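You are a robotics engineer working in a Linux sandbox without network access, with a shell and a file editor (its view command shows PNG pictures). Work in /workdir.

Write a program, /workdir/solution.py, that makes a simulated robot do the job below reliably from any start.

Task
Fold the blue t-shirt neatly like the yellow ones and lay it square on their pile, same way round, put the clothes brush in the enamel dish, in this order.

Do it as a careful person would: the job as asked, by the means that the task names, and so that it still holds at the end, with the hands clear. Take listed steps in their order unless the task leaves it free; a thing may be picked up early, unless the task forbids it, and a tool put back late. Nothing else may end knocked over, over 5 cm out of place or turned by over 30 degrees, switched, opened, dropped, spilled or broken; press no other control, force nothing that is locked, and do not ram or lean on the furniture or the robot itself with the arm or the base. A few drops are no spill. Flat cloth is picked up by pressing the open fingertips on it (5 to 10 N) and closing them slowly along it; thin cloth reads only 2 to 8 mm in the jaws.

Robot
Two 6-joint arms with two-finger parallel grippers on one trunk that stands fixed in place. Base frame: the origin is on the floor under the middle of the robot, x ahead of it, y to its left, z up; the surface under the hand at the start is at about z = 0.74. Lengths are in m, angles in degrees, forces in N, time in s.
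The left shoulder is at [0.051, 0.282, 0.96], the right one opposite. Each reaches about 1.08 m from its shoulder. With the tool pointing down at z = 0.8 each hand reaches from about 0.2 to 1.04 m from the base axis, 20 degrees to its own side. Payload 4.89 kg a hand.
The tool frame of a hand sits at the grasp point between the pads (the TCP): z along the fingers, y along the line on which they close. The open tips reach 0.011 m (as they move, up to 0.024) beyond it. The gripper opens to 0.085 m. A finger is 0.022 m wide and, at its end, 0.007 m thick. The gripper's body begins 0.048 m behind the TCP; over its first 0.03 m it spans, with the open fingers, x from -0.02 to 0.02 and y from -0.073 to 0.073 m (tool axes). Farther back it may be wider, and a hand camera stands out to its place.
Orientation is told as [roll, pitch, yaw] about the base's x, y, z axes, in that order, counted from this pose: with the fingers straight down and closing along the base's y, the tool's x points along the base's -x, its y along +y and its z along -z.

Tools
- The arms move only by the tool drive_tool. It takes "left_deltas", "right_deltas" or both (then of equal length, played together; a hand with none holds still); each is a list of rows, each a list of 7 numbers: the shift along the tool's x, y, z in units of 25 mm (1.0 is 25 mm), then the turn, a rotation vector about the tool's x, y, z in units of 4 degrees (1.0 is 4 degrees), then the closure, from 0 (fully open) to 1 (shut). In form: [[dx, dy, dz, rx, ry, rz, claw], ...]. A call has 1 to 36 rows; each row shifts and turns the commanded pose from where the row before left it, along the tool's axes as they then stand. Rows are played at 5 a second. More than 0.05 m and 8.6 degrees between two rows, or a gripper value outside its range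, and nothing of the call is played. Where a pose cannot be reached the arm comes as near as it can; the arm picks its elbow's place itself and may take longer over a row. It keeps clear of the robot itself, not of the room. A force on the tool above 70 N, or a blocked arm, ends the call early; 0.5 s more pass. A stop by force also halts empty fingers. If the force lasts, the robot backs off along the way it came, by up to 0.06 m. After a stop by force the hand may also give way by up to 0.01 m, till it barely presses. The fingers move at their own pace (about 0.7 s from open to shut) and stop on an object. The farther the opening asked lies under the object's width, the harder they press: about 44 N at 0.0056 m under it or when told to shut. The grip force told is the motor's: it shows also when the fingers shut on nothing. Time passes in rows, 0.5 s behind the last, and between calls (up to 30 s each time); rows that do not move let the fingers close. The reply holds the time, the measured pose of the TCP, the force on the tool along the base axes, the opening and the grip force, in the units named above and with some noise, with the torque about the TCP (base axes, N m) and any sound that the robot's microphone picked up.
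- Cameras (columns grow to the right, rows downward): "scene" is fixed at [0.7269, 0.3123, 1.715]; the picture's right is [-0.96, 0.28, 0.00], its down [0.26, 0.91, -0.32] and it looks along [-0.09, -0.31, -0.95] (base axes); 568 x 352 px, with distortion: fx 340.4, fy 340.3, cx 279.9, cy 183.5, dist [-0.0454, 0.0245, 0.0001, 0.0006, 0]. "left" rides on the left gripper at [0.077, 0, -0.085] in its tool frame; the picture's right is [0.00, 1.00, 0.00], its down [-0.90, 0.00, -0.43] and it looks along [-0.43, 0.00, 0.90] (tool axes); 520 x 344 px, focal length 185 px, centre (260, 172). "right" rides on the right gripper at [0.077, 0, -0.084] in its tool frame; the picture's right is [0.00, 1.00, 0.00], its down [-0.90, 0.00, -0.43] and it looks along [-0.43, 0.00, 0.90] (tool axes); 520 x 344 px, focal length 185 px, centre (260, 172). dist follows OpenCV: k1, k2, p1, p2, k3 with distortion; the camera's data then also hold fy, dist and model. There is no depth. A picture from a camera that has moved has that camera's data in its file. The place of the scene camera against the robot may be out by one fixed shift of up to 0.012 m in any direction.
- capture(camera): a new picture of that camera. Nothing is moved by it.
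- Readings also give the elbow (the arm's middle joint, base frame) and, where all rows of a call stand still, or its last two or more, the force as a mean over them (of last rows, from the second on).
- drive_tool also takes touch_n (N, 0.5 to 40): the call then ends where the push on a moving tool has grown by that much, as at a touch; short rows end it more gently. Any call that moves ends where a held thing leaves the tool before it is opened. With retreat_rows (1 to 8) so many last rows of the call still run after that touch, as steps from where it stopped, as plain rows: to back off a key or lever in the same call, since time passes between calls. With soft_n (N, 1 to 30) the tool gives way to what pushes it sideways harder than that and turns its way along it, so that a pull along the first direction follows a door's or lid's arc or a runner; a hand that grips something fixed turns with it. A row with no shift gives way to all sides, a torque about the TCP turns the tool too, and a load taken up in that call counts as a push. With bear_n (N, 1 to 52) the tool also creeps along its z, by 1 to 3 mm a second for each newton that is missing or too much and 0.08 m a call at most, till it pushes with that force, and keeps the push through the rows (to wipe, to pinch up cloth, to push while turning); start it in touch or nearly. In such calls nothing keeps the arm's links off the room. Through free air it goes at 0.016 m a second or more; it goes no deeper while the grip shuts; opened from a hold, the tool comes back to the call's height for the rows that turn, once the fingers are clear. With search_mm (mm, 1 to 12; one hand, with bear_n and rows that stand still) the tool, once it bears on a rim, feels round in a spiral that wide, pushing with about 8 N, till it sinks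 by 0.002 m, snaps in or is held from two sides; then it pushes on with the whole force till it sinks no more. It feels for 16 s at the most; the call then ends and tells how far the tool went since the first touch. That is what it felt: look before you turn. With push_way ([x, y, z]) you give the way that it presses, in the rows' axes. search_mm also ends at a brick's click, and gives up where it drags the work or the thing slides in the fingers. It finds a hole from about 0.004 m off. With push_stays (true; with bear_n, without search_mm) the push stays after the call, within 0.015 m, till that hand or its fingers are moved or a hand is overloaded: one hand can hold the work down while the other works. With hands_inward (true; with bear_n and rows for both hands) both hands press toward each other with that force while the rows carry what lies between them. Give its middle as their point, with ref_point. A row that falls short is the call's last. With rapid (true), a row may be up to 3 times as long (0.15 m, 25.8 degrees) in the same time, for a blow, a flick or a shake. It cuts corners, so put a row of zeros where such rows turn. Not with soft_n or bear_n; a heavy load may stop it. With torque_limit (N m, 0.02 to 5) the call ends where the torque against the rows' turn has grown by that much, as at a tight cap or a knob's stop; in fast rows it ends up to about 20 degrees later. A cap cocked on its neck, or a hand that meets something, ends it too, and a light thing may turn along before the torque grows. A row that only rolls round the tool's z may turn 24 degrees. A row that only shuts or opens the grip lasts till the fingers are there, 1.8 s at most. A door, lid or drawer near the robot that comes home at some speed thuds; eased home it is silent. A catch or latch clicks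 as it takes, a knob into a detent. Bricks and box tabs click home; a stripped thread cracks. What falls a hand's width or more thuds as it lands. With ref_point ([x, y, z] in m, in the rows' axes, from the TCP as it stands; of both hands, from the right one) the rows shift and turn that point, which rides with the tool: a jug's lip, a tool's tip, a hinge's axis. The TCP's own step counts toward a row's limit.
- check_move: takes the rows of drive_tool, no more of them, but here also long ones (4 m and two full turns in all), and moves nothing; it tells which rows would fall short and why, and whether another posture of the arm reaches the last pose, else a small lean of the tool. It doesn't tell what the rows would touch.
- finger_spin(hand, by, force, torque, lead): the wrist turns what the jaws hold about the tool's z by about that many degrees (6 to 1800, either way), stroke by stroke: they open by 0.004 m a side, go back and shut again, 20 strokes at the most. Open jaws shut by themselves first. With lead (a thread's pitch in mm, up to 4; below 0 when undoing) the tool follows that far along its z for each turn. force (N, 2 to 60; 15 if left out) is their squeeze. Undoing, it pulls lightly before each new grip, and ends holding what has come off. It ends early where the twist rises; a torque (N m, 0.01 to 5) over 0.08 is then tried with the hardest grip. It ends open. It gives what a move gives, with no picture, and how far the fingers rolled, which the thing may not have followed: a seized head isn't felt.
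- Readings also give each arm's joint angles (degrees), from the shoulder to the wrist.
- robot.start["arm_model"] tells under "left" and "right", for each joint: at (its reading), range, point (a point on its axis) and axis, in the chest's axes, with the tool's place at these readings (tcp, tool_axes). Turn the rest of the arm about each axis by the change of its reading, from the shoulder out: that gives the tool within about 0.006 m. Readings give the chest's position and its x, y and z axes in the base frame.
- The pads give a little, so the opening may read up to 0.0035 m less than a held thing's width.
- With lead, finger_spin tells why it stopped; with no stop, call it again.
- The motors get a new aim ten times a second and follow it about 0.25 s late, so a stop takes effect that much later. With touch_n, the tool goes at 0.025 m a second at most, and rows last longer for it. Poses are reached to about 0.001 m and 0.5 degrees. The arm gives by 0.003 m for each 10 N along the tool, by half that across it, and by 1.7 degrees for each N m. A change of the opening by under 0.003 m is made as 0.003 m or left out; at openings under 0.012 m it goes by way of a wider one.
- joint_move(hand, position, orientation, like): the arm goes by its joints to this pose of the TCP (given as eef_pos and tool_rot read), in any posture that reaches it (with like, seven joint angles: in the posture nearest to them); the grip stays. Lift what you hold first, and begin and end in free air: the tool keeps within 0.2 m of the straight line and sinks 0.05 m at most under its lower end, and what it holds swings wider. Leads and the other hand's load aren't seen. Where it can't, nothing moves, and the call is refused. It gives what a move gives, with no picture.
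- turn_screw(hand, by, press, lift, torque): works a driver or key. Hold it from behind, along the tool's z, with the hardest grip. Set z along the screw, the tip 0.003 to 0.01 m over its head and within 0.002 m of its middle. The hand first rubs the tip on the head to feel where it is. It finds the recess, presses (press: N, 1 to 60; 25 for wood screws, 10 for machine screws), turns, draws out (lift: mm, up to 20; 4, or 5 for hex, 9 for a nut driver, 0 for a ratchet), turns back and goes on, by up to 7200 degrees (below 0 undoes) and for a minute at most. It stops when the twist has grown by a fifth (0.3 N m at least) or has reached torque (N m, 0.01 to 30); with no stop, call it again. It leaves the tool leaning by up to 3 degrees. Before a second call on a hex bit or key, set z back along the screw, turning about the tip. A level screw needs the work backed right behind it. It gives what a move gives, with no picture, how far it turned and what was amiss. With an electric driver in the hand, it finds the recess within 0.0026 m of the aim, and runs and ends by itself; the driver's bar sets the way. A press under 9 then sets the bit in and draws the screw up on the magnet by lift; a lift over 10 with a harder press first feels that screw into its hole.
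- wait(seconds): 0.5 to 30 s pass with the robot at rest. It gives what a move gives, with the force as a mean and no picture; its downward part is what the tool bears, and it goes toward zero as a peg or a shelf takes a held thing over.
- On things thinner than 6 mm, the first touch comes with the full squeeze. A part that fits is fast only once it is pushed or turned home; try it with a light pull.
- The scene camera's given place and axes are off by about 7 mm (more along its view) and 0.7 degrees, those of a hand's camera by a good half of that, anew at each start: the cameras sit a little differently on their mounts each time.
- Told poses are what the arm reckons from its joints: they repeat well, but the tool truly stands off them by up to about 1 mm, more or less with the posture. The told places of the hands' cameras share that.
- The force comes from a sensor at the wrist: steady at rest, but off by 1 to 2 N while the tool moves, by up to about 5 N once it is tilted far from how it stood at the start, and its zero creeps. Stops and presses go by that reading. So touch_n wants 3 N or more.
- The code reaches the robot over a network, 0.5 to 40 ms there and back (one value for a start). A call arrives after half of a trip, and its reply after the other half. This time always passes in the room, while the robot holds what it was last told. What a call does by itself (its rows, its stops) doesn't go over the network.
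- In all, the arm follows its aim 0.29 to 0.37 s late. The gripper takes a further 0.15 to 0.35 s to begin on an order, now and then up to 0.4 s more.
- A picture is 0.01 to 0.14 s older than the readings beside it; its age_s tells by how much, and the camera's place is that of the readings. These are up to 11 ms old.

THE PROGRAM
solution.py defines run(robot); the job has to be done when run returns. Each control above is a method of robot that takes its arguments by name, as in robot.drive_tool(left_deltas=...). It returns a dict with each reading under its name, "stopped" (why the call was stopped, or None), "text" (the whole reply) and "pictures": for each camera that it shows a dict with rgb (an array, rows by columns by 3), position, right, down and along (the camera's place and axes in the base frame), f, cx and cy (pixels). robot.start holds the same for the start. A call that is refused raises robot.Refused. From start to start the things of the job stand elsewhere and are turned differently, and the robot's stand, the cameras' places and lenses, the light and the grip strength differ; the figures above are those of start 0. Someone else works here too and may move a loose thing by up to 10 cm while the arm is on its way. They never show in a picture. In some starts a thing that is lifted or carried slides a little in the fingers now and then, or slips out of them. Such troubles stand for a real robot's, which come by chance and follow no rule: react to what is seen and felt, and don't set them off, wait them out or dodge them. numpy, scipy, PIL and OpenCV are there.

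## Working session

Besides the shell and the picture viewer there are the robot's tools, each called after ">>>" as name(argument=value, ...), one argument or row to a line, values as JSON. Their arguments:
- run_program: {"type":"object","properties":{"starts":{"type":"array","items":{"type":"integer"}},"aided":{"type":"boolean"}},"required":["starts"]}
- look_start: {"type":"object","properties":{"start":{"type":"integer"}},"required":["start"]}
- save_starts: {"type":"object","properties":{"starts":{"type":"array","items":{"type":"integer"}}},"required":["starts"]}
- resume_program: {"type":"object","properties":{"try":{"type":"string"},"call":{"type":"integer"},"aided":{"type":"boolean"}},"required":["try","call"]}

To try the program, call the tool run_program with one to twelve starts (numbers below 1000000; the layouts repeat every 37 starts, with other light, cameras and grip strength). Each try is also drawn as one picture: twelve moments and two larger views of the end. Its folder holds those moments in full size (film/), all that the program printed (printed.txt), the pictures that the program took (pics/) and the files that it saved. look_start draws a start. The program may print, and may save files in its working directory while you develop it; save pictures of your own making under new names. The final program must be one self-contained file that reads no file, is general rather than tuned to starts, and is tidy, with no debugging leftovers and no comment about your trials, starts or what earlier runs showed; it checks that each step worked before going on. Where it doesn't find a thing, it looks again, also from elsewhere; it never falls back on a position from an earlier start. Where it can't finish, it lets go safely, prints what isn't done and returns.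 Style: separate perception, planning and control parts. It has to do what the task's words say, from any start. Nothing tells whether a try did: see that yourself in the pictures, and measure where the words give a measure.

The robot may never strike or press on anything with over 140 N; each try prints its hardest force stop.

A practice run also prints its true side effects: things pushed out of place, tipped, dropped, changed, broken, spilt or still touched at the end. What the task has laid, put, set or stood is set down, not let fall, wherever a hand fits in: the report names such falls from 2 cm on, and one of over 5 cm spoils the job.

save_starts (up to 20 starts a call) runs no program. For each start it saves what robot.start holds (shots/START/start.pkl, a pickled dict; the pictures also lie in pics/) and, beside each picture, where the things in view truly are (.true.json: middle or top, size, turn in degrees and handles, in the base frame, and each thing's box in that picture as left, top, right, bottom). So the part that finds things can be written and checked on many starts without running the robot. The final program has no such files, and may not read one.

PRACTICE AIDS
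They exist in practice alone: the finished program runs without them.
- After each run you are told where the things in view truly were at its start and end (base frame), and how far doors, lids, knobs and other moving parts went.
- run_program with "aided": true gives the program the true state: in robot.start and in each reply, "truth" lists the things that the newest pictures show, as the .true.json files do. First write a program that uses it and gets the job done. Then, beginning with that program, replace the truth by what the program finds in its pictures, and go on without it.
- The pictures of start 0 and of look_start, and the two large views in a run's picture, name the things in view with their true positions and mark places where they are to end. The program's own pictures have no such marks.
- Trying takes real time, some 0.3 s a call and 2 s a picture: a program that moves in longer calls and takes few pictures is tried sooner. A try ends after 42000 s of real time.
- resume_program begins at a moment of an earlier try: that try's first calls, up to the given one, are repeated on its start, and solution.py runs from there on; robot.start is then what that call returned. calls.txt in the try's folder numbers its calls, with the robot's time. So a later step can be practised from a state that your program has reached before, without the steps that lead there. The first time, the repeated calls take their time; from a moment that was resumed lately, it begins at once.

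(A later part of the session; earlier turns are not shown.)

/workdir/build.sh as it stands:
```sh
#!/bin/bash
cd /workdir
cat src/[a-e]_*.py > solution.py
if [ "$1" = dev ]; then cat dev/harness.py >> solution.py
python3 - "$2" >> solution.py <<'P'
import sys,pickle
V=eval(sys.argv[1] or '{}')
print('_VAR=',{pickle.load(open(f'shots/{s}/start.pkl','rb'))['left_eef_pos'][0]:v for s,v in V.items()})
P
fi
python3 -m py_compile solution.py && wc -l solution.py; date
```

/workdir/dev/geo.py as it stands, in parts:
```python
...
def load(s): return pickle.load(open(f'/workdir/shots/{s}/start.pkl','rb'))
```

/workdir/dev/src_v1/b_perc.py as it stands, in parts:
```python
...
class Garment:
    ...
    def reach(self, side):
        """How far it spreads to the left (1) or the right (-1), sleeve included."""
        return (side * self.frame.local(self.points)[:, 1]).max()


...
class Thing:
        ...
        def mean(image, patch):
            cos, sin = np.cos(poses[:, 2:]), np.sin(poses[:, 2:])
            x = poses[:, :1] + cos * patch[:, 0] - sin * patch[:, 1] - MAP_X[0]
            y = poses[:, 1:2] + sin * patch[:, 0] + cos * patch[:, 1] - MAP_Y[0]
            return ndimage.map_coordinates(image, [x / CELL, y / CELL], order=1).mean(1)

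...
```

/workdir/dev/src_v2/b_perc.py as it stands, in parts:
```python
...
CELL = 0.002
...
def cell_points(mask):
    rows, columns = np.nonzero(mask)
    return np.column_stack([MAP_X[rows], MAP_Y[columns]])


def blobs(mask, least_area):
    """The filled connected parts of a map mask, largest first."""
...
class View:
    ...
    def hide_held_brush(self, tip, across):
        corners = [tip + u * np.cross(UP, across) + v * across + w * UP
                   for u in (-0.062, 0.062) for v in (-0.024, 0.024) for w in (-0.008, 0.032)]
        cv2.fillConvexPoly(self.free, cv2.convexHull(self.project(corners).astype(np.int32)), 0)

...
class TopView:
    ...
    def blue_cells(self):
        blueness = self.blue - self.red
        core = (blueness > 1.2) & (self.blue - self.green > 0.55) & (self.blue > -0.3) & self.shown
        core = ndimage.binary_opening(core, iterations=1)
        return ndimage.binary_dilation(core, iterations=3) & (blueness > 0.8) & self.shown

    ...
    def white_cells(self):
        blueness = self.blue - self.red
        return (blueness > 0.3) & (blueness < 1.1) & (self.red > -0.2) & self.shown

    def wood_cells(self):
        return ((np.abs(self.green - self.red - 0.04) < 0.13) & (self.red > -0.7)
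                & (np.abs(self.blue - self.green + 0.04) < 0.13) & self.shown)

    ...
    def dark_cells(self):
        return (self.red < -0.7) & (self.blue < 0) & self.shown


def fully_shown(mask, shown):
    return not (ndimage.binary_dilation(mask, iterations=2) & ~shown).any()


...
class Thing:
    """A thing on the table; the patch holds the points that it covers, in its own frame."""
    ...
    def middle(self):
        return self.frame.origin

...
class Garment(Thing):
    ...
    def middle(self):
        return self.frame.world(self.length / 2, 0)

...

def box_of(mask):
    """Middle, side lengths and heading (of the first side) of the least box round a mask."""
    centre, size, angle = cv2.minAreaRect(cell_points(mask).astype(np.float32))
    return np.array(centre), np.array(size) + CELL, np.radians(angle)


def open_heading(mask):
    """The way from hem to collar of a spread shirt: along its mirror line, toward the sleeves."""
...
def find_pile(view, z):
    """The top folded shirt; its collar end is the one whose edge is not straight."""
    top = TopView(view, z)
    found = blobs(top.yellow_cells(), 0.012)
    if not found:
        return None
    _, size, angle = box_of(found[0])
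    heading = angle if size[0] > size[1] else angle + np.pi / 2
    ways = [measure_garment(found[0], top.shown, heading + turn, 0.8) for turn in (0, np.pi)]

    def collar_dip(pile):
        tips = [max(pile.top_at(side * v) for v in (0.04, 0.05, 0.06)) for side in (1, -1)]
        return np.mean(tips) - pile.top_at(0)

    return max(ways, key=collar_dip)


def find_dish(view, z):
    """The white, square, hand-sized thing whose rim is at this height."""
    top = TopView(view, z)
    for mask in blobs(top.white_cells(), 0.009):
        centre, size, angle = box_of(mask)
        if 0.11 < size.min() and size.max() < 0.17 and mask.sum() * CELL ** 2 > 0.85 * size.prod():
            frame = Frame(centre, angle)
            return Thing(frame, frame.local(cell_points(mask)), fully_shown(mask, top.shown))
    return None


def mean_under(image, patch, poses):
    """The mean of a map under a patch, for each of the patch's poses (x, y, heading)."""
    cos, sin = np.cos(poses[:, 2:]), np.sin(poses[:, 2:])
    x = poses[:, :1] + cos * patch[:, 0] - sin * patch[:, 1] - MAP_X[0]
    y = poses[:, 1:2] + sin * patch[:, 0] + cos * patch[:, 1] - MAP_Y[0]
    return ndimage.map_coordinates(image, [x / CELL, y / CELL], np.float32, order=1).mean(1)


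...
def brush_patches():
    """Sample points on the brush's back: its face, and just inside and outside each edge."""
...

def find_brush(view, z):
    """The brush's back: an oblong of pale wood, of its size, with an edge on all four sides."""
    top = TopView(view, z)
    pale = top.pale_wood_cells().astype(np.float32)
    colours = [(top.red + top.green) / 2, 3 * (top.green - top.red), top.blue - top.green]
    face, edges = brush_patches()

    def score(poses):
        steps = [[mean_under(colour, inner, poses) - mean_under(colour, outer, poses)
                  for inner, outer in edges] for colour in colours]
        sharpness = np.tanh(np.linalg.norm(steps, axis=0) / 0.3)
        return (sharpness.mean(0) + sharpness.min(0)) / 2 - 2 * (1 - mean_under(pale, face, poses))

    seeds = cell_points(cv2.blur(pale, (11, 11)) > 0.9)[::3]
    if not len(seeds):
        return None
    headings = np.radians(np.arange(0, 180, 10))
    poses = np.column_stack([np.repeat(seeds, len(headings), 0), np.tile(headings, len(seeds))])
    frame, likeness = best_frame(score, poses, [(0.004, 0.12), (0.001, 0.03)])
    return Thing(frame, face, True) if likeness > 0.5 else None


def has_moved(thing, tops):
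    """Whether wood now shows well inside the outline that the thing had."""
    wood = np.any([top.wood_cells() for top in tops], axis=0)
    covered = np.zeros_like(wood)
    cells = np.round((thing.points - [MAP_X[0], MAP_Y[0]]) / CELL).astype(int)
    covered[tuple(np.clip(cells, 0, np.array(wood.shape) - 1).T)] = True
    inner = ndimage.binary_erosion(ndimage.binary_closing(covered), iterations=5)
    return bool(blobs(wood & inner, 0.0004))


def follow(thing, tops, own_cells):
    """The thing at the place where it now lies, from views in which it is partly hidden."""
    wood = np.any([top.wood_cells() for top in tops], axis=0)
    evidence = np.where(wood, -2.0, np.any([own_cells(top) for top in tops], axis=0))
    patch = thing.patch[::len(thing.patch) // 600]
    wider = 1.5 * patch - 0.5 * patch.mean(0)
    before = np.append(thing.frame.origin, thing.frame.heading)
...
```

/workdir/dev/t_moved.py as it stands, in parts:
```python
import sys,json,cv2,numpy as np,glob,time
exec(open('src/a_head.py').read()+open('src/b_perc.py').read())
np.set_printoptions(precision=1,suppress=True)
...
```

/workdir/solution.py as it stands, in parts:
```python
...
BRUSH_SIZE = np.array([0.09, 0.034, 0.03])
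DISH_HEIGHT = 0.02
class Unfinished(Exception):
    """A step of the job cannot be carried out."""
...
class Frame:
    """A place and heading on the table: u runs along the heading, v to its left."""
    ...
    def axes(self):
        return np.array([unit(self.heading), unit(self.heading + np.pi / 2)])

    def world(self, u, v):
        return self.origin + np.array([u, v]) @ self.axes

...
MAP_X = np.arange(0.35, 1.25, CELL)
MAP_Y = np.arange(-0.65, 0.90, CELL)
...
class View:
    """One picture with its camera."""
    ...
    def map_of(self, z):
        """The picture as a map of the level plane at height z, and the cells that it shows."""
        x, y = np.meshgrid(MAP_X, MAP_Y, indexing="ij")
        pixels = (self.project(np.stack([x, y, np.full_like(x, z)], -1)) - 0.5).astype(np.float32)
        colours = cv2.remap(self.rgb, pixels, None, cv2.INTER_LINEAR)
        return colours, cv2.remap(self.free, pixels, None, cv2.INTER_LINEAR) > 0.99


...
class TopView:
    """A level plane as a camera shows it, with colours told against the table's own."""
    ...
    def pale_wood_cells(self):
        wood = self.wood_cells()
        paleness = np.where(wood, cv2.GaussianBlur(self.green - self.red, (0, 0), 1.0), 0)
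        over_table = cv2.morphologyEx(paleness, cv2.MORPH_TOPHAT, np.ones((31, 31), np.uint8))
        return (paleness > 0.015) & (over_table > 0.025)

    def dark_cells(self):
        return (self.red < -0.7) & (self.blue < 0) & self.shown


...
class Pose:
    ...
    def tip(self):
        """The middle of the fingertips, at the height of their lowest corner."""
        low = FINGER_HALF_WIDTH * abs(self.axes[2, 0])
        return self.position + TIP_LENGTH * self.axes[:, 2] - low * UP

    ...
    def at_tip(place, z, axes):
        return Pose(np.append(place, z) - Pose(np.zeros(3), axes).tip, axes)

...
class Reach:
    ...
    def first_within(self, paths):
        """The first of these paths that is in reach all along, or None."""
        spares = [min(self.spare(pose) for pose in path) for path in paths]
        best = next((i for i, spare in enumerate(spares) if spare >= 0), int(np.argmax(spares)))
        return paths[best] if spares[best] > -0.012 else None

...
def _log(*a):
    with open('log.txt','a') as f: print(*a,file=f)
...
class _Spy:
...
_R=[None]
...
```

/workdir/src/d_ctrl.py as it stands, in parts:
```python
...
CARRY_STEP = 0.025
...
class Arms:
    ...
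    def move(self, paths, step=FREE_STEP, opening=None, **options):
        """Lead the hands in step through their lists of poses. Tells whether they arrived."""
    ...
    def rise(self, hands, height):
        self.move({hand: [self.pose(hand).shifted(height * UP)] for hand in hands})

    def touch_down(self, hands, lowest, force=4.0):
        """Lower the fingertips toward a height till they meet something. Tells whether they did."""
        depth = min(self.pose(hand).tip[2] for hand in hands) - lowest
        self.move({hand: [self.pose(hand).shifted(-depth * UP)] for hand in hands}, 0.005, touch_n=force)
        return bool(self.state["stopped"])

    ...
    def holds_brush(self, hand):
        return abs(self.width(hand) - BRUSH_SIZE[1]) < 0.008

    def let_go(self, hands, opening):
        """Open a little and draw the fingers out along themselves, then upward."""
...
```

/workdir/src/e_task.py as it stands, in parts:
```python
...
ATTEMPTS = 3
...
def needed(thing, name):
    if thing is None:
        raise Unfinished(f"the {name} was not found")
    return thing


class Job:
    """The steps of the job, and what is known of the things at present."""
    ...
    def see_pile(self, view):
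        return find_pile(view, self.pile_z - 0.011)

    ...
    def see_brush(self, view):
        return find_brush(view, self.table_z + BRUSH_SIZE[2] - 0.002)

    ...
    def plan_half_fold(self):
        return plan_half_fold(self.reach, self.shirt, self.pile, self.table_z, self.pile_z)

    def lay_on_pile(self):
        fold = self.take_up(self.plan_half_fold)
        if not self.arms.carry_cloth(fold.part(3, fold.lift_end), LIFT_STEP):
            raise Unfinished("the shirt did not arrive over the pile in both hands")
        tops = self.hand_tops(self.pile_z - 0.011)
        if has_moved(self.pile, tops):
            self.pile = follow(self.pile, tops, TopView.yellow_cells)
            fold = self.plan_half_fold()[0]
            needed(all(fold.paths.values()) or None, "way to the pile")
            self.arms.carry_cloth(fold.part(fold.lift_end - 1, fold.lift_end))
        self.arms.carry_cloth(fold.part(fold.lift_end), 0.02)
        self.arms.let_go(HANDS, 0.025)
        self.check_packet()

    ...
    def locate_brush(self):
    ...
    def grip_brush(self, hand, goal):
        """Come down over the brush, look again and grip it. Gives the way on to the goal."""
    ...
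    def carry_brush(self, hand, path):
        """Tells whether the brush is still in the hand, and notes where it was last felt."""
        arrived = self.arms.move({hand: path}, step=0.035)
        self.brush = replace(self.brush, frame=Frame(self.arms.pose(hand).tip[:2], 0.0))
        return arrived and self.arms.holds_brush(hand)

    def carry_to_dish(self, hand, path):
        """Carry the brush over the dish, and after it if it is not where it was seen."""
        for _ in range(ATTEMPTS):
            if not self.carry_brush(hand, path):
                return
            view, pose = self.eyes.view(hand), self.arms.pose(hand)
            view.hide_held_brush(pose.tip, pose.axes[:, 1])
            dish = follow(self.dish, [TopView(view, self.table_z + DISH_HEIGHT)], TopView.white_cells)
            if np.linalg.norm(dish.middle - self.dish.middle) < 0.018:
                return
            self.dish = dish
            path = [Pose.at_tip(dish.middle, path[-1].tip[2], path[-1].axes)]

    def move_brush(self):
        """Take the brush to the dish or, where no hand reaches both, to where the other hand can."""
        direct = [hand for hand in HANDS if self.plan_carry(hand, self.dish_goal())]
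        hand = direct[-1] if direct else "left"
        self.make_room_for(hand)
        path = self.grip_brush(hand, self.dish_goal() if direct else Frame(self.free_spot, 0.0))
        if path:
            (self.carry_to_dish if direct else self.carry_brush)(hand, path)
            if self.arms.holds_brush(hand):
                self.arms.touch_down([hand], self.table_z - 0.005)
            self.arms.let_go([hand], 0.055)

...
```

View /workdir/view/a.png

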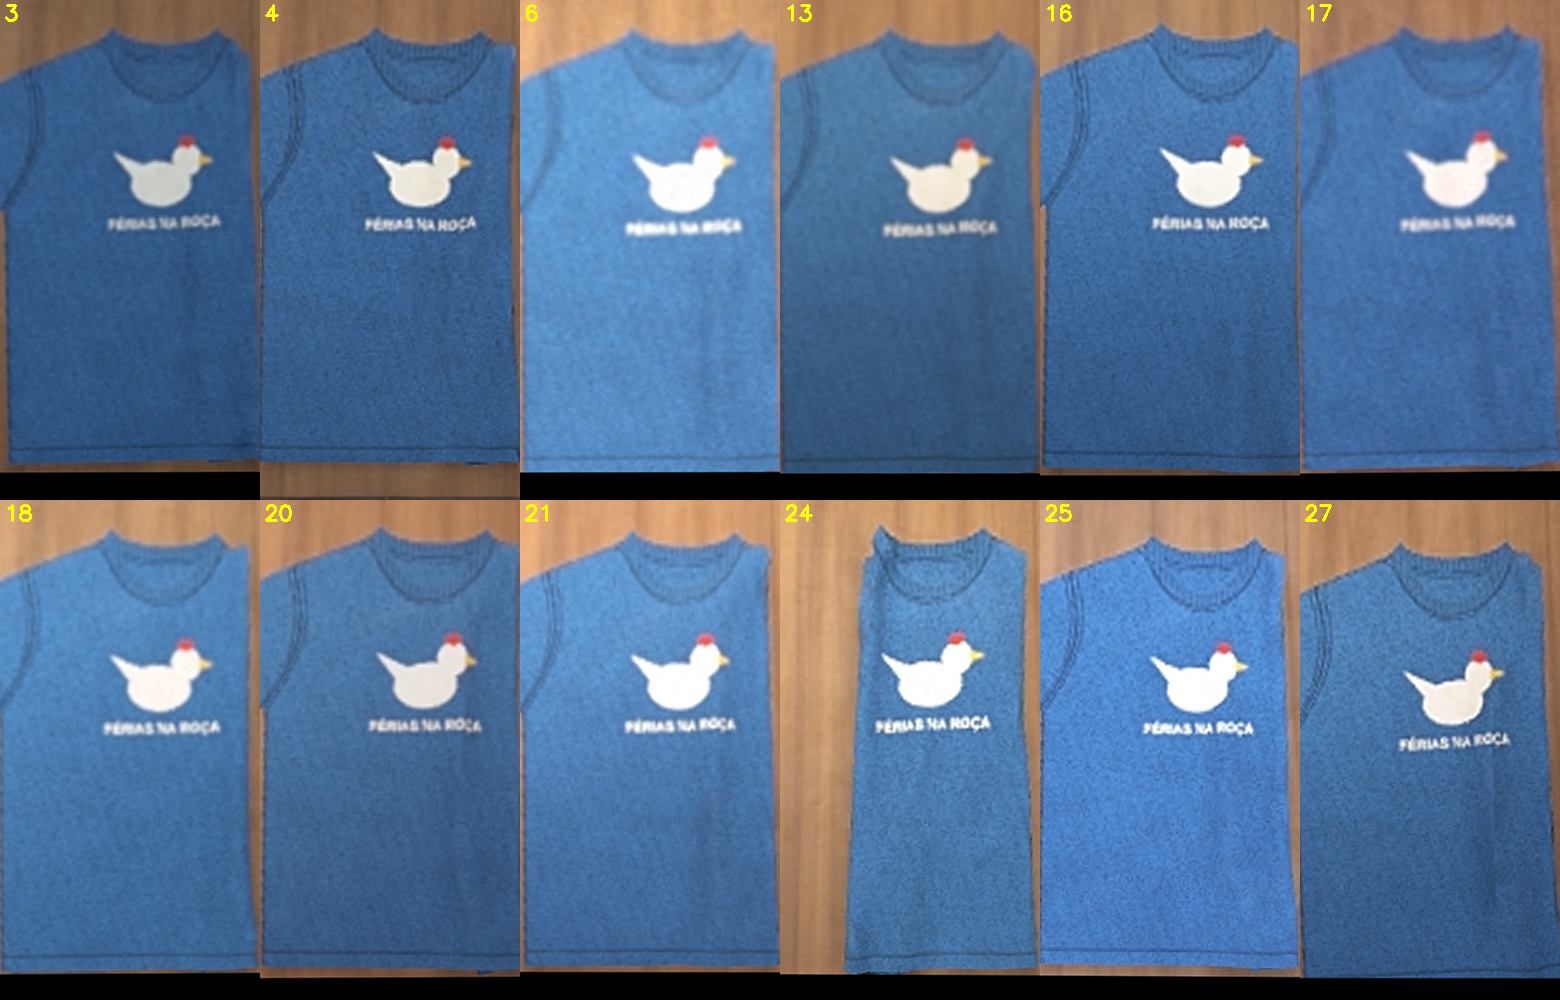

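```bash
cd /workdir && cat dev/t_brush.py; grep -h "follow dish" runs/010_*/log.txt | tr '\n' ' '; for d in runs/010_*; do echo $d $(grep -h "truth brush\|left the tool" $d/log.txt | sed 's/.*centre.: \(\[[^]]*\]\).*/\1/; s/.*left the tool.*/SLIP/' | tr '\n' ' '); done
cat > dev/t_tip.py <<'E'
import sys,json,cv2,numpy as np,types
m=types.ModuleType('sol'); sys.modules['sol']=m; exec(open('/workdir/solution.py').read(),m.__dict__)
ims=[]
for n in ('104_right','105_scene','124_left','136_left','094_right'):
    f=f'/workdir/runs/010_start25/pics/{n}.png'; p=json.load(open(f[:-4]+'.json')); p['rgb']=cv2.imread(f)[...,::-1]
    v=m.View(p,'scene' not in n); t=m.TopView(v,0.77); c,_=v.map_of(0.77)
    x,y=(0.778,0.102) if n!='094_right' else (0.68,0.199)
    i,j=int((x-m.MAP_X[0])/m.CELL),int((y-m.MAP_Y[0])/m.CELL); s=np.s_[i-35:i+35,j-25:j+25]
    print(n); 
    for a in (t.red,t.green-t.red,t.blue-t.red): print(' '.join('%5.2f'%q for q in a[i,j-12:j+13]))
    mk=np.dstack([t.dark_cells()[s],t.pale_wood_cells()[s],0*t.red[s]])*255
    ims.append(cv2.resize(np.vstack([c[s][...,::-1],mk]).astype(np.uint8),None,fx=5,fy=5,interpolation=cv2.INTER_NEAREST))
cv2.imwrite('/workdir/view/m.png',np.hstack(ims))
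E
python3 dev/t_tip.py
```

```text
import sys,time,glob,re; sys.path.insert(0,'dev')
exec(open('dev/t_perc.py').read().split("if __name__")[0]); import cv2
def VV(f):
    p=json.load(open(f[:-4]+'.json')); p['rgb']=cv2.imread(f)[...,::-1]; return View(p,'scene' not in f)
good=[];bad=[]
def ev(tag,v,c,yaw=None,tip=False):
    t0=time.time(); b=find_brush(v,0.74,tipped=tip); dt=time.time()-t0
    px=v.project(np.append(c,.77)); vis=0<px[0]<v.rgb.shape[1] and 0<px[1]<v.rgb.shape[0] and v.free[int(px[1]),int(px[0])]>0
    if b is None: 
        if vis: print(tag,'none')
        return
    e=np.linalg.norm(b.frame.origin-c)
    if e<0.025:
        good.append((b.whole,e*1e3,dt)); 
        if b.whole<.5: print(tag,'weak',round(b.whole,2),round(e*1e3))
    else:
        bad.append(b.whole)
        if b.whole>.2 or vis: print(tag,'WRONG vis=',vis,round(b.whole,2),b.frame.origin.round(2).tolist())
tip=len(sys.argv)>1
for s in range(37):
    V=views(s); c=np.array(T(s,'brush')['centre'][:2])
    for k in ('left','right','scene'): ev(f'{s}{k}',V[k],c,tip=tip)
for s,n,c in [(11,'079_left',(.646,.523)),(0,'079_left',(.68,.33)),(0,'096_right',(.677,.087)),(0,'093_right',(.677,.087)),(0,'077_left',(.68,.33)),(0,'111_scene',(.795,-.098)),(0,'110_right',(.795,-.098)),(4,'079_left',(.795,.445)),(4,'093_right',(.727,.132)),(4,'095_right',(.727,.132))]:
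    ev(f'r{s}{n}',VV(f'runs/006_start{s}/pics/{n}.png'),np.array(c),tip=tip); print(s,n,np.round(good[-1],3))
for s,c in ((4,(.949,-.241)),(6,(.898,-.293)),(13,(.903,-.19)),(14,(.9,-.29))):
    for cam in ('right','scene'):
        f=sorted(glob.glob(f'runs/006_start{s}/pics/*{cam}.png'))[-1]; ev(f,VV(f),np.array(c),tip=tip); print(f,np.round(good[-1],3))
g=np.array(good); print(len(g),'score',np.percentile(g[:,0],[0,5,50]).round(2).tolist(),'err',np.percentile(g[:,1],[50,100]),'time',g[:,2].max(),'bad max',max(bad))
== follow dish (call 87) [0. 8.] == follow dish (call 85) [0. 6.] == follow dish (call 82) [-1. -1.] == follow dish (call 72) [0. 6.] == follow dish (call 87) [-2.  2.] == follow dish (call 82) [0. 2.] == follow dish (call 89) [0. 0.] == follow dish (call 95) [ 3. -1.] == follow dish (call 82) [0. 0.] == follow dish (call 82) [ 0. -5.] == follow dish (call 81) [ 3. -1.] runs/010_start13 [0.686, 0.395, 0.755] [0.744, 0.474, 0.755] [0.681, 0.153, 0.755] [0.9, -0.193, 0.759]
runs/010_start16 [0.639, 0.454, 0.755] [0.674, 0.103, 0.755] [0.897, -0.244, 0.759]
runs/010_start17 [0.708, 0.412, 0.755] [0.679, 0.149, 0.755] [0.901, -0.189, 0.759]
runs/010_start18 [0.69, 0.295, 0.755] [0.893, -0.293, 0.759]
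runs/010_start20 [0.681, 0.41, 0.755] [0.643, 0.47, 0.755] [0.675, 0.047, 0.755] [0.902, -0.295, 0.759]
runs/010_start21 [0.686, 0.406, 0.755] [0.676, 0.097, 0.755] [0.904, -0.243, 0.759]
runs/010_start24 [0.741, 0.411, 0.755] [0.687, 0.445, 0.755] [0.727, 0.097, 0.755] [0.944, -0.241, 0.759]
runs/010_start25 [0.721, 0.464, 0.755] [0.68, 0.199, 0.755] SLIP
runs/010_start27 [0.74, 0.366, 0.755] SLIP [0.744, 0.362, 0.755] [0.679, 0.1, 0.755] [0.895, -0.243, 0.759]
runs/010_start3 [0.625, 0.602, 0.755] [0.673, 0.198, 0.755] [0.901, -0.141, 0.759]
runs/010_start4 [0.795, 0.445, 0.755] [0.728, 0.097, 0.755] [0.952, -0.241, 0.759]
runs/010_start6 [0.693, 0.279, 0.755] [0.66, 0.23, 0.755] [0.898, -0.292, 0.759]
104_right
-0.29 -0.36 -0.41 -0.47 -0.60 -0.62 -0.19  0.11  0.20  0.24  0.24  0.22  0.18  0.03 -0.62 -0.97 -1.02 -1.01 -0.94 -0.98 -0.89 -0.40 -0.19 -0.18 -0.21
 0.01 -0.00  0.01  0.01 -0.02 -0.08  0.01  0.05  0.05  0.05  0.05  0.05  0.06  0.06  0.05  0.13  0.18  0.18  0.18  0.22  0.16  0.07  0.03 -0.00  0.01
 0.03  0.03  0.06  0.07 -0.00 -0.17 -0.05  0.03  0.05  0.05  0.06  0.06  0.06  0.06  0.07  0.30  0.40  0.38  0.40  0.42  0.29  0.16  0.10  0.06  0.05
105_scene
-0.13 -0.17 -0.16 -0.19 -0.25 -0.31 -0.36 -0.41 -0.40  0.01  0.17  0.22  0.20  0.18  0.15  0.03 -0.31 -0.87 -1.08 -1.05 -1.05 -1.03 -0.95 -0.67 -0.41
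-0.00 -0.01 -0.00 -0.00 -0.00 -0.00 -0.00 -0.01 -0.04  0.04  0.06  0.05  0.04  0.04  0.05  0.05  0.05  0.04  0.11  0.18  0.22  0.18  0.12  0.09  0.06
-0.00 -0.01  0.01  0.01  0.01  0.00 -0.01 -0.05 -0.14  0.01  0.04  0.03  0.03  0.03  0.05  0.07  0.09  0.14  0.29  0.39  0.44  0.39  0.28  0.20  0.14
124_left
-0.22 -0.30 -0.36 -0.40 -0.47 -0.58  0.03  0.19  0.22  0.20  0.15  0.13  0.01 -0.67 -1.10 -1.11 -1.07 -1.09 -1.06 -1.17 -0.35 -0.31 -0.30 -0.32 -0.32
 0.00 -0.01 -0.01 -0.01  0.02 -0.06  0.04  0.05  0.05  0.05  0.05  0.05  0.06  0.06  0.15  0.22  0.20  0.22  0.19  0.06  0.07 -0.00 -0.01 -0.02 -0.02
 0.00  0.01  0.02  0.04  0.06 -0.14  0.04  0.04  0.06  0.06  0.05  0.05  0.08  0.11  0.37  0.44  0.44  0.44  0.40  0.19  0.16  0.02  0.01 -0.01  0.01
136_left
-0.07 -0.06 -0.06 -0.08 -0.10 -0.12 -0.14 -0.16  0.14  0.21  0.20  0.18  0.16  0.14  0.00 -0.44 -1.05 -1.07 -1.04 -1.05 -1.07 -1.08 -0.95 -0.91 -0.93
 0.00  0.00  0.00  0.00  0.00 -0.00  0.00 -0.02  0.04  0.05  0.05  0.04  0.04  0.05  0.04  0.06  0.13  0.18  0.18  0.19  0.20  0.17  0.17  0.16  0.17
 0.03  0.02  0.02  0.02  0.02  0.01  0.01 -0.02  0.06  0.06  0.06  0.04  0.03  0.05  0.03  0.08  0.31  0.42  0.44  0.44  0.44  0.42  0.41  0.40  0.39
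094_right
-0.12 -0.17 -0.22 -0.24 -0.26 -0.24  0.08  0.16  0.16  0.17  0.16  0.16  0.16  0.18  0.16  0.17  0.18  0.17  0.19  0.17  0.15  0.07 -0.20 -0.22 -0.22
 0.01  0.01  0.01  0.01  0.02  0.00  0.03  0.05  0.05  0.05  0.05  0.05  0.05  0.05  0.05  0.05  0.06  0.06  0.06  0.05  0.04  0.04 -0.00  0.01 -0.00
 0.04  0.03  0.06  0.06  0.06 -0.03 -0.00  0.04  0.07  0.07  0.07  0.08  0.08  0.07  0.07  0.08  0.09  0.09  0.10  0.08  0.04  0.01  0.01  0.05  0.04
```

View /workdir/view/m.png

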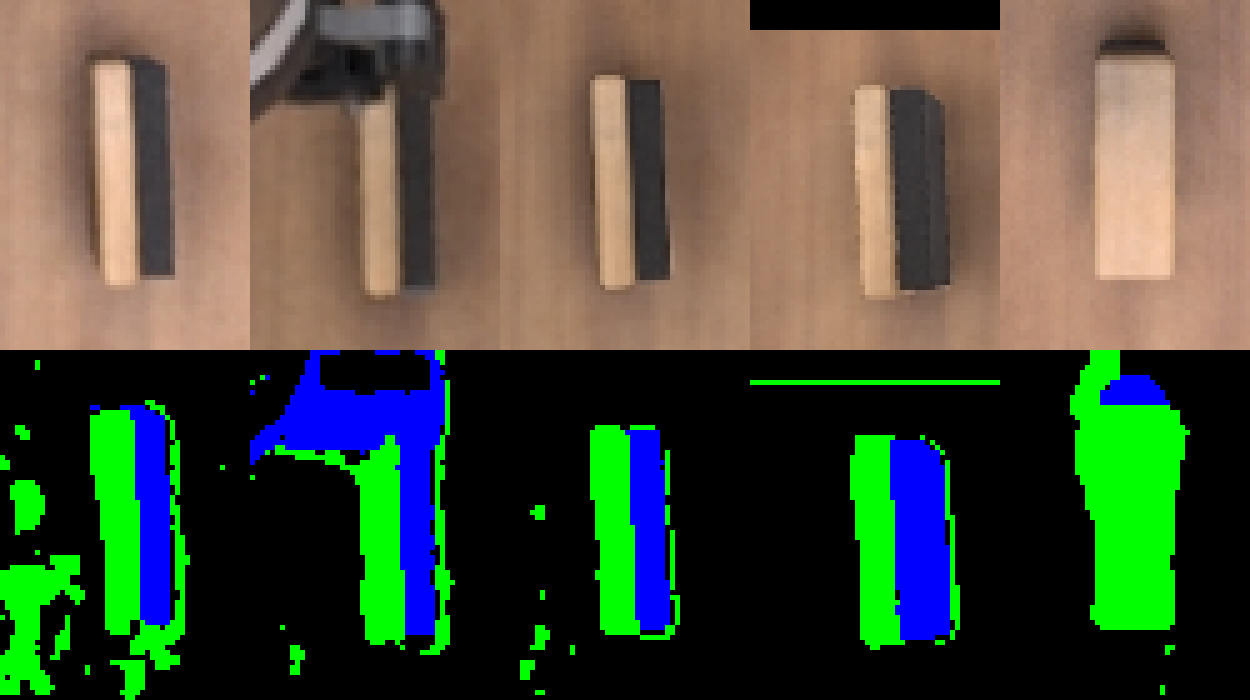

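```bash
cd /workdir && python3 - <<'E'
s=open('src/b_perc.py').read()
s=s.replace('''        return (self.red < -0.7) & (self.blue < 0) & self.shown
''','''        blueness = self.blue - self.red
        return (self.red < -0.7) & (blueness > 0.1) & (blueness < 0.75) & self.shown
''')
s=s.replace('''def box_of(mask):
    """Middle, side lengths and heading (of the first side) of the least box round a mask."""
    centre, size, angle = cv2.minAreaRect(cell_points(mask).astype(np.float32))
    return np.array(centre), np.array(size) + CELL, np.radians(angle)
''','''def box_of(mask):
    """The least box round a mask: its frame, length and width, and the share that is filled."""
    centre, size, angle = cv2.minAreaRect(cell_points(mask).astype(np.float32))
    frame = Frame(np.array(centre), np.radians(angle if size[0] > size[1] else angle + 90))
    length, width = max(size) + CELL, min(size) + CELL
    return frame, length, width, mask.sum() * CELL ** 2 / (length * width)
''')
s=s.replace('''    _, size, angle = box_of(found[0])
    heading = angle if size[0] > size[1] else angle + np.pi / 2
''','''    heading = box_of(found[0])[0].heading
''')
s=s.replace('''        centre, size, angle = box_of(mask)
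        if 0.11 < size.min() and size.max() < 0.17 and mask.sum() * CELL ** 2 > 0.85 * size.prod():
            frame = Frame(centre, angle)
''','''        frame, length, width, filled = box_of(mask)
        if width > 0.11 and length < 0.17 and filled > 0.85:
''')
s=s.replace('''def find_brush(view, z):
    """The brush's back: an oblong of pale wood, of its size, with an edge on all four sides."""
    top = TopView(view, z)
''','''def find_brush_back(top):
    """An oblong of pale wood, of the brush's size, with an edge on all four sides."""
''')
s=s.replace('''    return Thing(frame, face, True) if likeness > 0.5 else None
''','''    return Thing(frame, face, True) if likeness > 0.5 else None


def find_bristles(top):
    """A toppled brush shows a dark bar of its length, with the paler back along one side."""
    face, _ = brush_patches()
    for mask in blobs(top.dark_cells(), 0.0006):
        bar, length, width, filled = box_of(mask)
        if 0.07 < length < 0.105 and width < 0.036 and filled > 0.7 and fully_shown(mask, top.shown):
            beside = np.array([[*bar.world(0, side * width / 2), bar.heading] for side in (1, -1)])
            side = (1, -1)[mean_under(top.pale_wood_cells().astype(np.float32), face, beside).argmax()]
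            return Thing(Frame(bar.world(0, side * (BRUSH_SIZE[2] - width) / 2), bar.heading), face, True)
    return None


def find_brush(view, z):
    top = TopView(view, z)
    return find_brush_back(top) or find_bristles(top)
''')
open('src/b_perc.py','w').write(s)
E
./build.sh final; cat > dev/t_tip.py <<'E'
import sys,json,cv2,numpy as np,types,glob
m=types.ModuleType('sol'); sys.modules['sol']=m; exec(open('/workdir/solution.py').read(),m.__dict__)
n=0
for f in sorted(sum([glob.glob(a) for a in sys.argv[1:]],[])):
    p=json.load(open(f[:-4]+'.json')); p['rgb']=cv2.imread(f)[...,::-1]
    t=m.TopView(m.View(p,'scene' not in f),0.77); n+=1
    b=m.find_bristles(t)
    if b:
        u=m.find_brush_back(t)
        if u is None or np.linalg.norm(u.middle-b.middle)>.04: print(f,b.middle.round(3),round(np.degrees(b.frame.heading)),u and u.middle.round(3))
print(n)
E
time python3 dev/t_tip.py 'runs/010_*/pics/*.png' 'shots/*/pics/*.png' 2>&1 | tail -50
```

```text
1097 solution.py
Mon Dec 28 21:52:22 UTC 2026
runs/010_start17/pics/000_right.png [ 0.366 -0.083] 90 [0.702 0.401]
runs/010_start17/pics/020_right.png [0.487 0.148] 95 [0.695 0.393]
runs/010_start20/pics/000_scene.png [0.502 0.27 ] 90 [0.675 0.394]
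runs/010_start21/pics/110_scene.png [ 0.358 -0.6  ] 90 [ 0.918 -0.242]
runs/010_start24/pics/000_scene.png [ 0.354 -0.526] 90 [0.746 0.399]
runs/010_start24/pics/020_right.png [0.538 0.169] 90 None
runs/010_start24/pics/085_left.png [0.558 0.542] 90 [0.684 0.441]
runs/010_start25/pics/061_left.png [ 0.996 -0.414] 97 None
runs/010_start25/pics/104_right.png [0.773 0.105] 3 None
runs/010_start25/pics/106_left.png [0.761 0.151] 3 None
runs/010_start25/pics/107_right.png [0.773 0.105] 3 None
runs/010_start25/pics/124_left.png [0.779 0.103] 2 None
runs/010_start25/pics/126_left.png [0.779 0.103] 3 None
runs/010_start25/pics/129_left.png [0.766 0.147] 3 None
runs/010_start25/pics/133_left.png [0.767 0.116] 3 None
runs/010_start25/pics/136_left.png [0.783 0.116] 3 None
runs/010_start27/pics/000_left.png [0.36  0.629] 90 [0.733 0.365]
runs/010_start27/pics/054_right.png [0.754 0.289] 55 [0.738 0.338]
runs/010_start4/pics/001_scene.png [0.366 0.131] 90 [0.79  0.456]
runs/010_start6/pics/015_right.png [0.677 0.242] 180 None
runs/010_start6/pics/031_right.png [0.678 0.242] 177 None
shots/12/pics/000_right.png [0.504 0.055] 90 None
shots/14/pics/000_scene.png [0.36 0.58] 90 [0.691 0.389]
shots/17/pics/000_right.png [ 0.366 -0.083] 90 [0.702 0.401]
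shots/2/pics/000_scene.png [0.517 0.825] 88 [0.674 0.572]
shots/20/pics/000_scene.png [0.502 0.27 ] 90 [0.675 0.394]
shots/24/pics/000_scene.png [ 0.354 -0.526] 90 [0.746 0.399]
shots/27/pics/000_left.png [0.36  0.629] 90 [0.733 0.365]
shots/28/pics/000_scene.png [0.36  0.595] 90 [0.701 0.471]
shots/30/pics/000_right.png [0.666 0.411] 171 [0.68  0.458]
shots/31/pics/000_scene.png [ 0.36  -0.013] 90 [0.729 0.395]
shots/32/pics/000_left.png [0.352 0.354] 90 [0.584 0.425]
502
real	0m16.879s
user	0m15.036s
sys	0m2.947s
```

```bash
cd /workdir && python3 - <<'E'
s=open('src/b_perc.py').read()
old=s[s.index('def find_bristles'):s.index('def find_brush(view')]
new='''def find_bristles(top):
    """A toppled brush shows a dark bar of its length, with the paler back along one side."""
    face, _ = brush_patches()
    ground, pale = top.wood_cells() | top.white_cells(), top.pale_wood_cells().astype(np.float32)
    for mask in blobs(top.dark_cells(), 0.0006):
        bar, length, width, filled = box_of(mask)
        around = ndimage.binary_dilation(mask, iterations=10) & ~ndimage.binary_dilation(mask, iterations=3)
        if 0.07 < length < 0.105 and width < 0.036 and filled > 0.7 and ground[around].mean() > 0.8:
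            beside = np.array([[*bar.world(0, side * width / 2), bar.heading] for side in (1, -1)])
            side = (1, -1)[mean_under(pale, face, beside).argmax()]
            return Thing(Frame(bar.world(0, side * (BRUSH_SIZE[2] - width) / 2), bar.heading), face, True)
    return None


'''
s=s.replace(old,new)
open('src/b_perc.py','w').write(s)
E
./build.sh final; time python3 dev/t_tip.py 'runs/0[01][0689]_*/pics/*.png' 'shots/*/pics/*.png' 2>&1 | tail -50
```

```text
1099 solution.py
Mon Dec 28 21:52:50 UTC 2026
runs/006_start14/pics/000_scene.png [0.36 0.58] 90 [0.691 0.389]
runs/006_start14/pics/001_scene.png [0.36 0.58] 90 [0.691 0.389]
runs/006_start14/pics/042_scene.png [0.358 0.007] 90 [0.691 0.389]
runs/010_start25/pics/104_right.png [0.773 0.105] 3 None
runs/010_start25/pics/106_left.png [0.761 0.151] 3 None
runs/010_start25/pics/107_right.png [0.773 0.105] 3 None
runs/010_start25/pics/124_left.png [0.779 0.103] 2 None
runs/010_start25/pics/126_left.png [0.779 0.103] 3 None
runs/010_start25/pics/129_left.png [0.766 0.147] 3 None
runs/010_start25/pics/136_left.png [0.783 0.116] 3 None
runs/010_start6/pics/031_right.png [0.678 0.242] 177 None
shots/14/pics/000_scene.png [0.36 0.58] 90 [0.691 0.389]
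shots/30/pics/000_right.png [0.666 0.411] 171 [0.68  0.458]
1525
real	1m13.345s
user	1m7.822s
sys	0m8.106s
```

```bash
cd /workdir && python3 - <<'E'
s=open('src/b_perc.py').read()
s=s.replace('''    return not (ndimage.binary_dilation(mask, iterations=2) & ~shown).any()
''','''    return not (mask & ~ndimage.binary_erosion(shown, iterations=2)).any()
''')
s=s.replace('''        if 0.07 < length < 0.105 and width < 0.036 and filled > 0.7 and ground[around].mean() > 0.8:
''','''        if (0.07 < length < 0.105 and width < 0.036 and filled > 0.7
                and ground[around].mean() > 0.8 and fully_shown(mask, top.shown)):
''')
open('src/b_perc.py','w').write(s)
s=open('src/d_ctrl.py').read()
s=s.replace("return abs(self.width(hand) - BRUSH_SIZE[1]) < 0.008","return BRUSH_SIZE[2] - 0.008 < self.width(hand) < BRUSH_SIZE[1] + 0.008")
open('src/d_ctrl.py','w').write(s)
s=open('src/e_task.py').read()
old=s[s.index('    def carry_to_dish'):s.index('    def move_brush')]
new='''    def carry_to_dish(self, hand, path):
        """Carry the brush over the dish, and after it if it is not where it was seen."""
        way_back = path[::-1]
        for _ in range(ATTEMPTS):
            if not self.carry_brush(hand, path):
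                return
            view, pose = self.eyes.view(hand), self.arms.pose(hand)
            view.hide_held_brush(pose.tip, pose.axes[:, 1])
            dish = follow(self.dish, [TopView(view, self.table_z + DISH_HEIGHT)], TopView.white_cells)
            if np.linalg.norm(dish.middle - self.dish.middle) < 0.018:
                return
            self.dish = dish
            path = self.reach[hand].first_within([[Pose.at_tip(dish.middle, pose.tip[2], pose.axes)]])
            if not path:
                break
        self.carry_brush(hand, way_back)

'''
s=s.replace(old,new)
s=s.replace('''            fold = self.plan_half_fold()[0]
            needed(all(fold.paths.values()) or None, "way to the pile")
''','''            fold = self.plan_half_fold()[0]
            if not all(fold.paths.values()):
                raise Unfinished("the pile was moved out of reach")
''')
s=s.replace("self.arms.move({hand: path}, step=0.035)","self.arms.move({hand: path}, CARRY_STEP)")
open('src/e_task.py','w').write(s)
E
./build.sh dev "{}"; for ev in "tip" "movedish" "movepile" "brushonshirt"; do python3 dev/fake.py 1 $ev 2>&1 | tail -3; done
cat > dev/knock.py <<'E'


# ---- dev: knock the brush over, find it again, pick it up again
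def run(robot):
    R=_R[0]=_Spy(robot); job=Job(R); a=job.arms
    try:
        sc=job.eyes.view('scene'); job.pile=job.see_pile(sc) or Thing(Frame(np.array([.66,-.2]),0),None,True); job.brush=job.see_brush(sc); job.free_spot=np.array([.67,.1])
        job.brush=job.locate_brush()
        away=Frame(np.array([.70,job.brush.middle[1]+.09]),0.0)
        for i in range(3):
            p=job.grip_brush('left',away)
            if p: break
            a.rise(['left'],0.05); job.brush=job.locate_brush()
        job.carry_brush('left',p)
        n=int(abs(robot.start['left_eef_pos'][0])*1e4); roll=(50,-50,62,-62)[n%4]; P=a.pose('left')
        Q=Pose(P.position+[0,0,0.025+.01*(n%3)],P.axes@Rotation.from_euler('x',roll,degrees=True).as_matrix())
        a.move({'left':[Q]}); a.let_go(['left'],0.07)
        for i in range(3):
            job.brush=job.locate_brush(); print('found',job.brush.middle.round(3),round(np.degrees(job.brush.frame.heading)))
            p=job.grip_brush('left',Frame(job.brush.middle+[0,.02],0.0)); print('grip',p is not None,a.width('left'))
            if p:
                print('carried',job.carry_brush('left',p)); a.touch_down(['left'],job.table_z-.005); a.let_go(['left'],.055); break
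        job.brush=job.locate_brush(); print('found',job.brush.middle.round(3))
    except Exception: _log(_tb.format_exc()); print(_tb.format_exc()[-300:])
E
cat dev/knock.py >> solution.py; python3 -m py_compile solution.py; python3 - <<'E'
import json,glob
for s in range(37):
    for c in ('scene','left'):
        T=json.load(open(f'/workdir/shots/{s}/pics/000_{c}.true.json'))['things']
        b=[t for t in T if 'brush' in t['name']]; sh=[t for t in T if 'blue' in t['name']]
        if b and sh: print(s,round(b[0]['centre'][1]-sh[0]['neck'][1],2),end=' | '); break
E
```

```text
1175 solution.py
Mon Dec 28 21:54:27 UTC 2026
packet overhang [-3. -2. -1. -2.] widths [185, 184, 183, 184, 183]
EVENT tip 109.3
1 t 134.9 brush-dish [0.001 0.   ] shirt-pile [-0.    -0.002] unused set()
packet overhang [-3. -2. -2. -2.] widths [183, 184, 183, 184, 183]
EVENT movedish 109.1
1 t 142.5 brush-dish [0.006 0.003] shirt-pile [-0.    -0.002] unused set()
EVENT movepile 57.2
packet overhang [-3. -1. -1. -3.] widths [184, 184, 184, 184, 184]
1 t 123.9 brush-dish [0.001 0.   ] shirt-pile [-0.003 -0.002] unused set()
packet overhang [-3. -2. -2. -3.] widths [183, 184, 183, 184, 183]
EVENT brushonshirt 81.9
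1 t 112.1 brush-dish [0.001 0.   ] shirt-pile [-0.    -0.002] unused set()
0 0.24 | 1 0.27 | 2 0.35 | 3 0.36 | 4 0.3 | 5 0.3 | 6 0.19 | 7 0.29 | 8 0.24 | 9 0.3 | 10 0.23 | 11 0.35 | 12 0.23 | 13 0.21 | 14 0.3 | 15 0.2 | 16 0.31 | 17 0.22 | 18 0.2 | 19 0.24 | 20 0.32 | 21 0.27 | 22 0.31 | 23 0.22 | 24 0.27 | 25 0.22 | 26 0.26 | 27 0.23 | 28 0.34 | 29 0.34 | 30 0.32 | 31 0.27 | 32 0.28 | 33 0.33 | 34 0.3 | 35 0.29 | 36 0.2 | 
```

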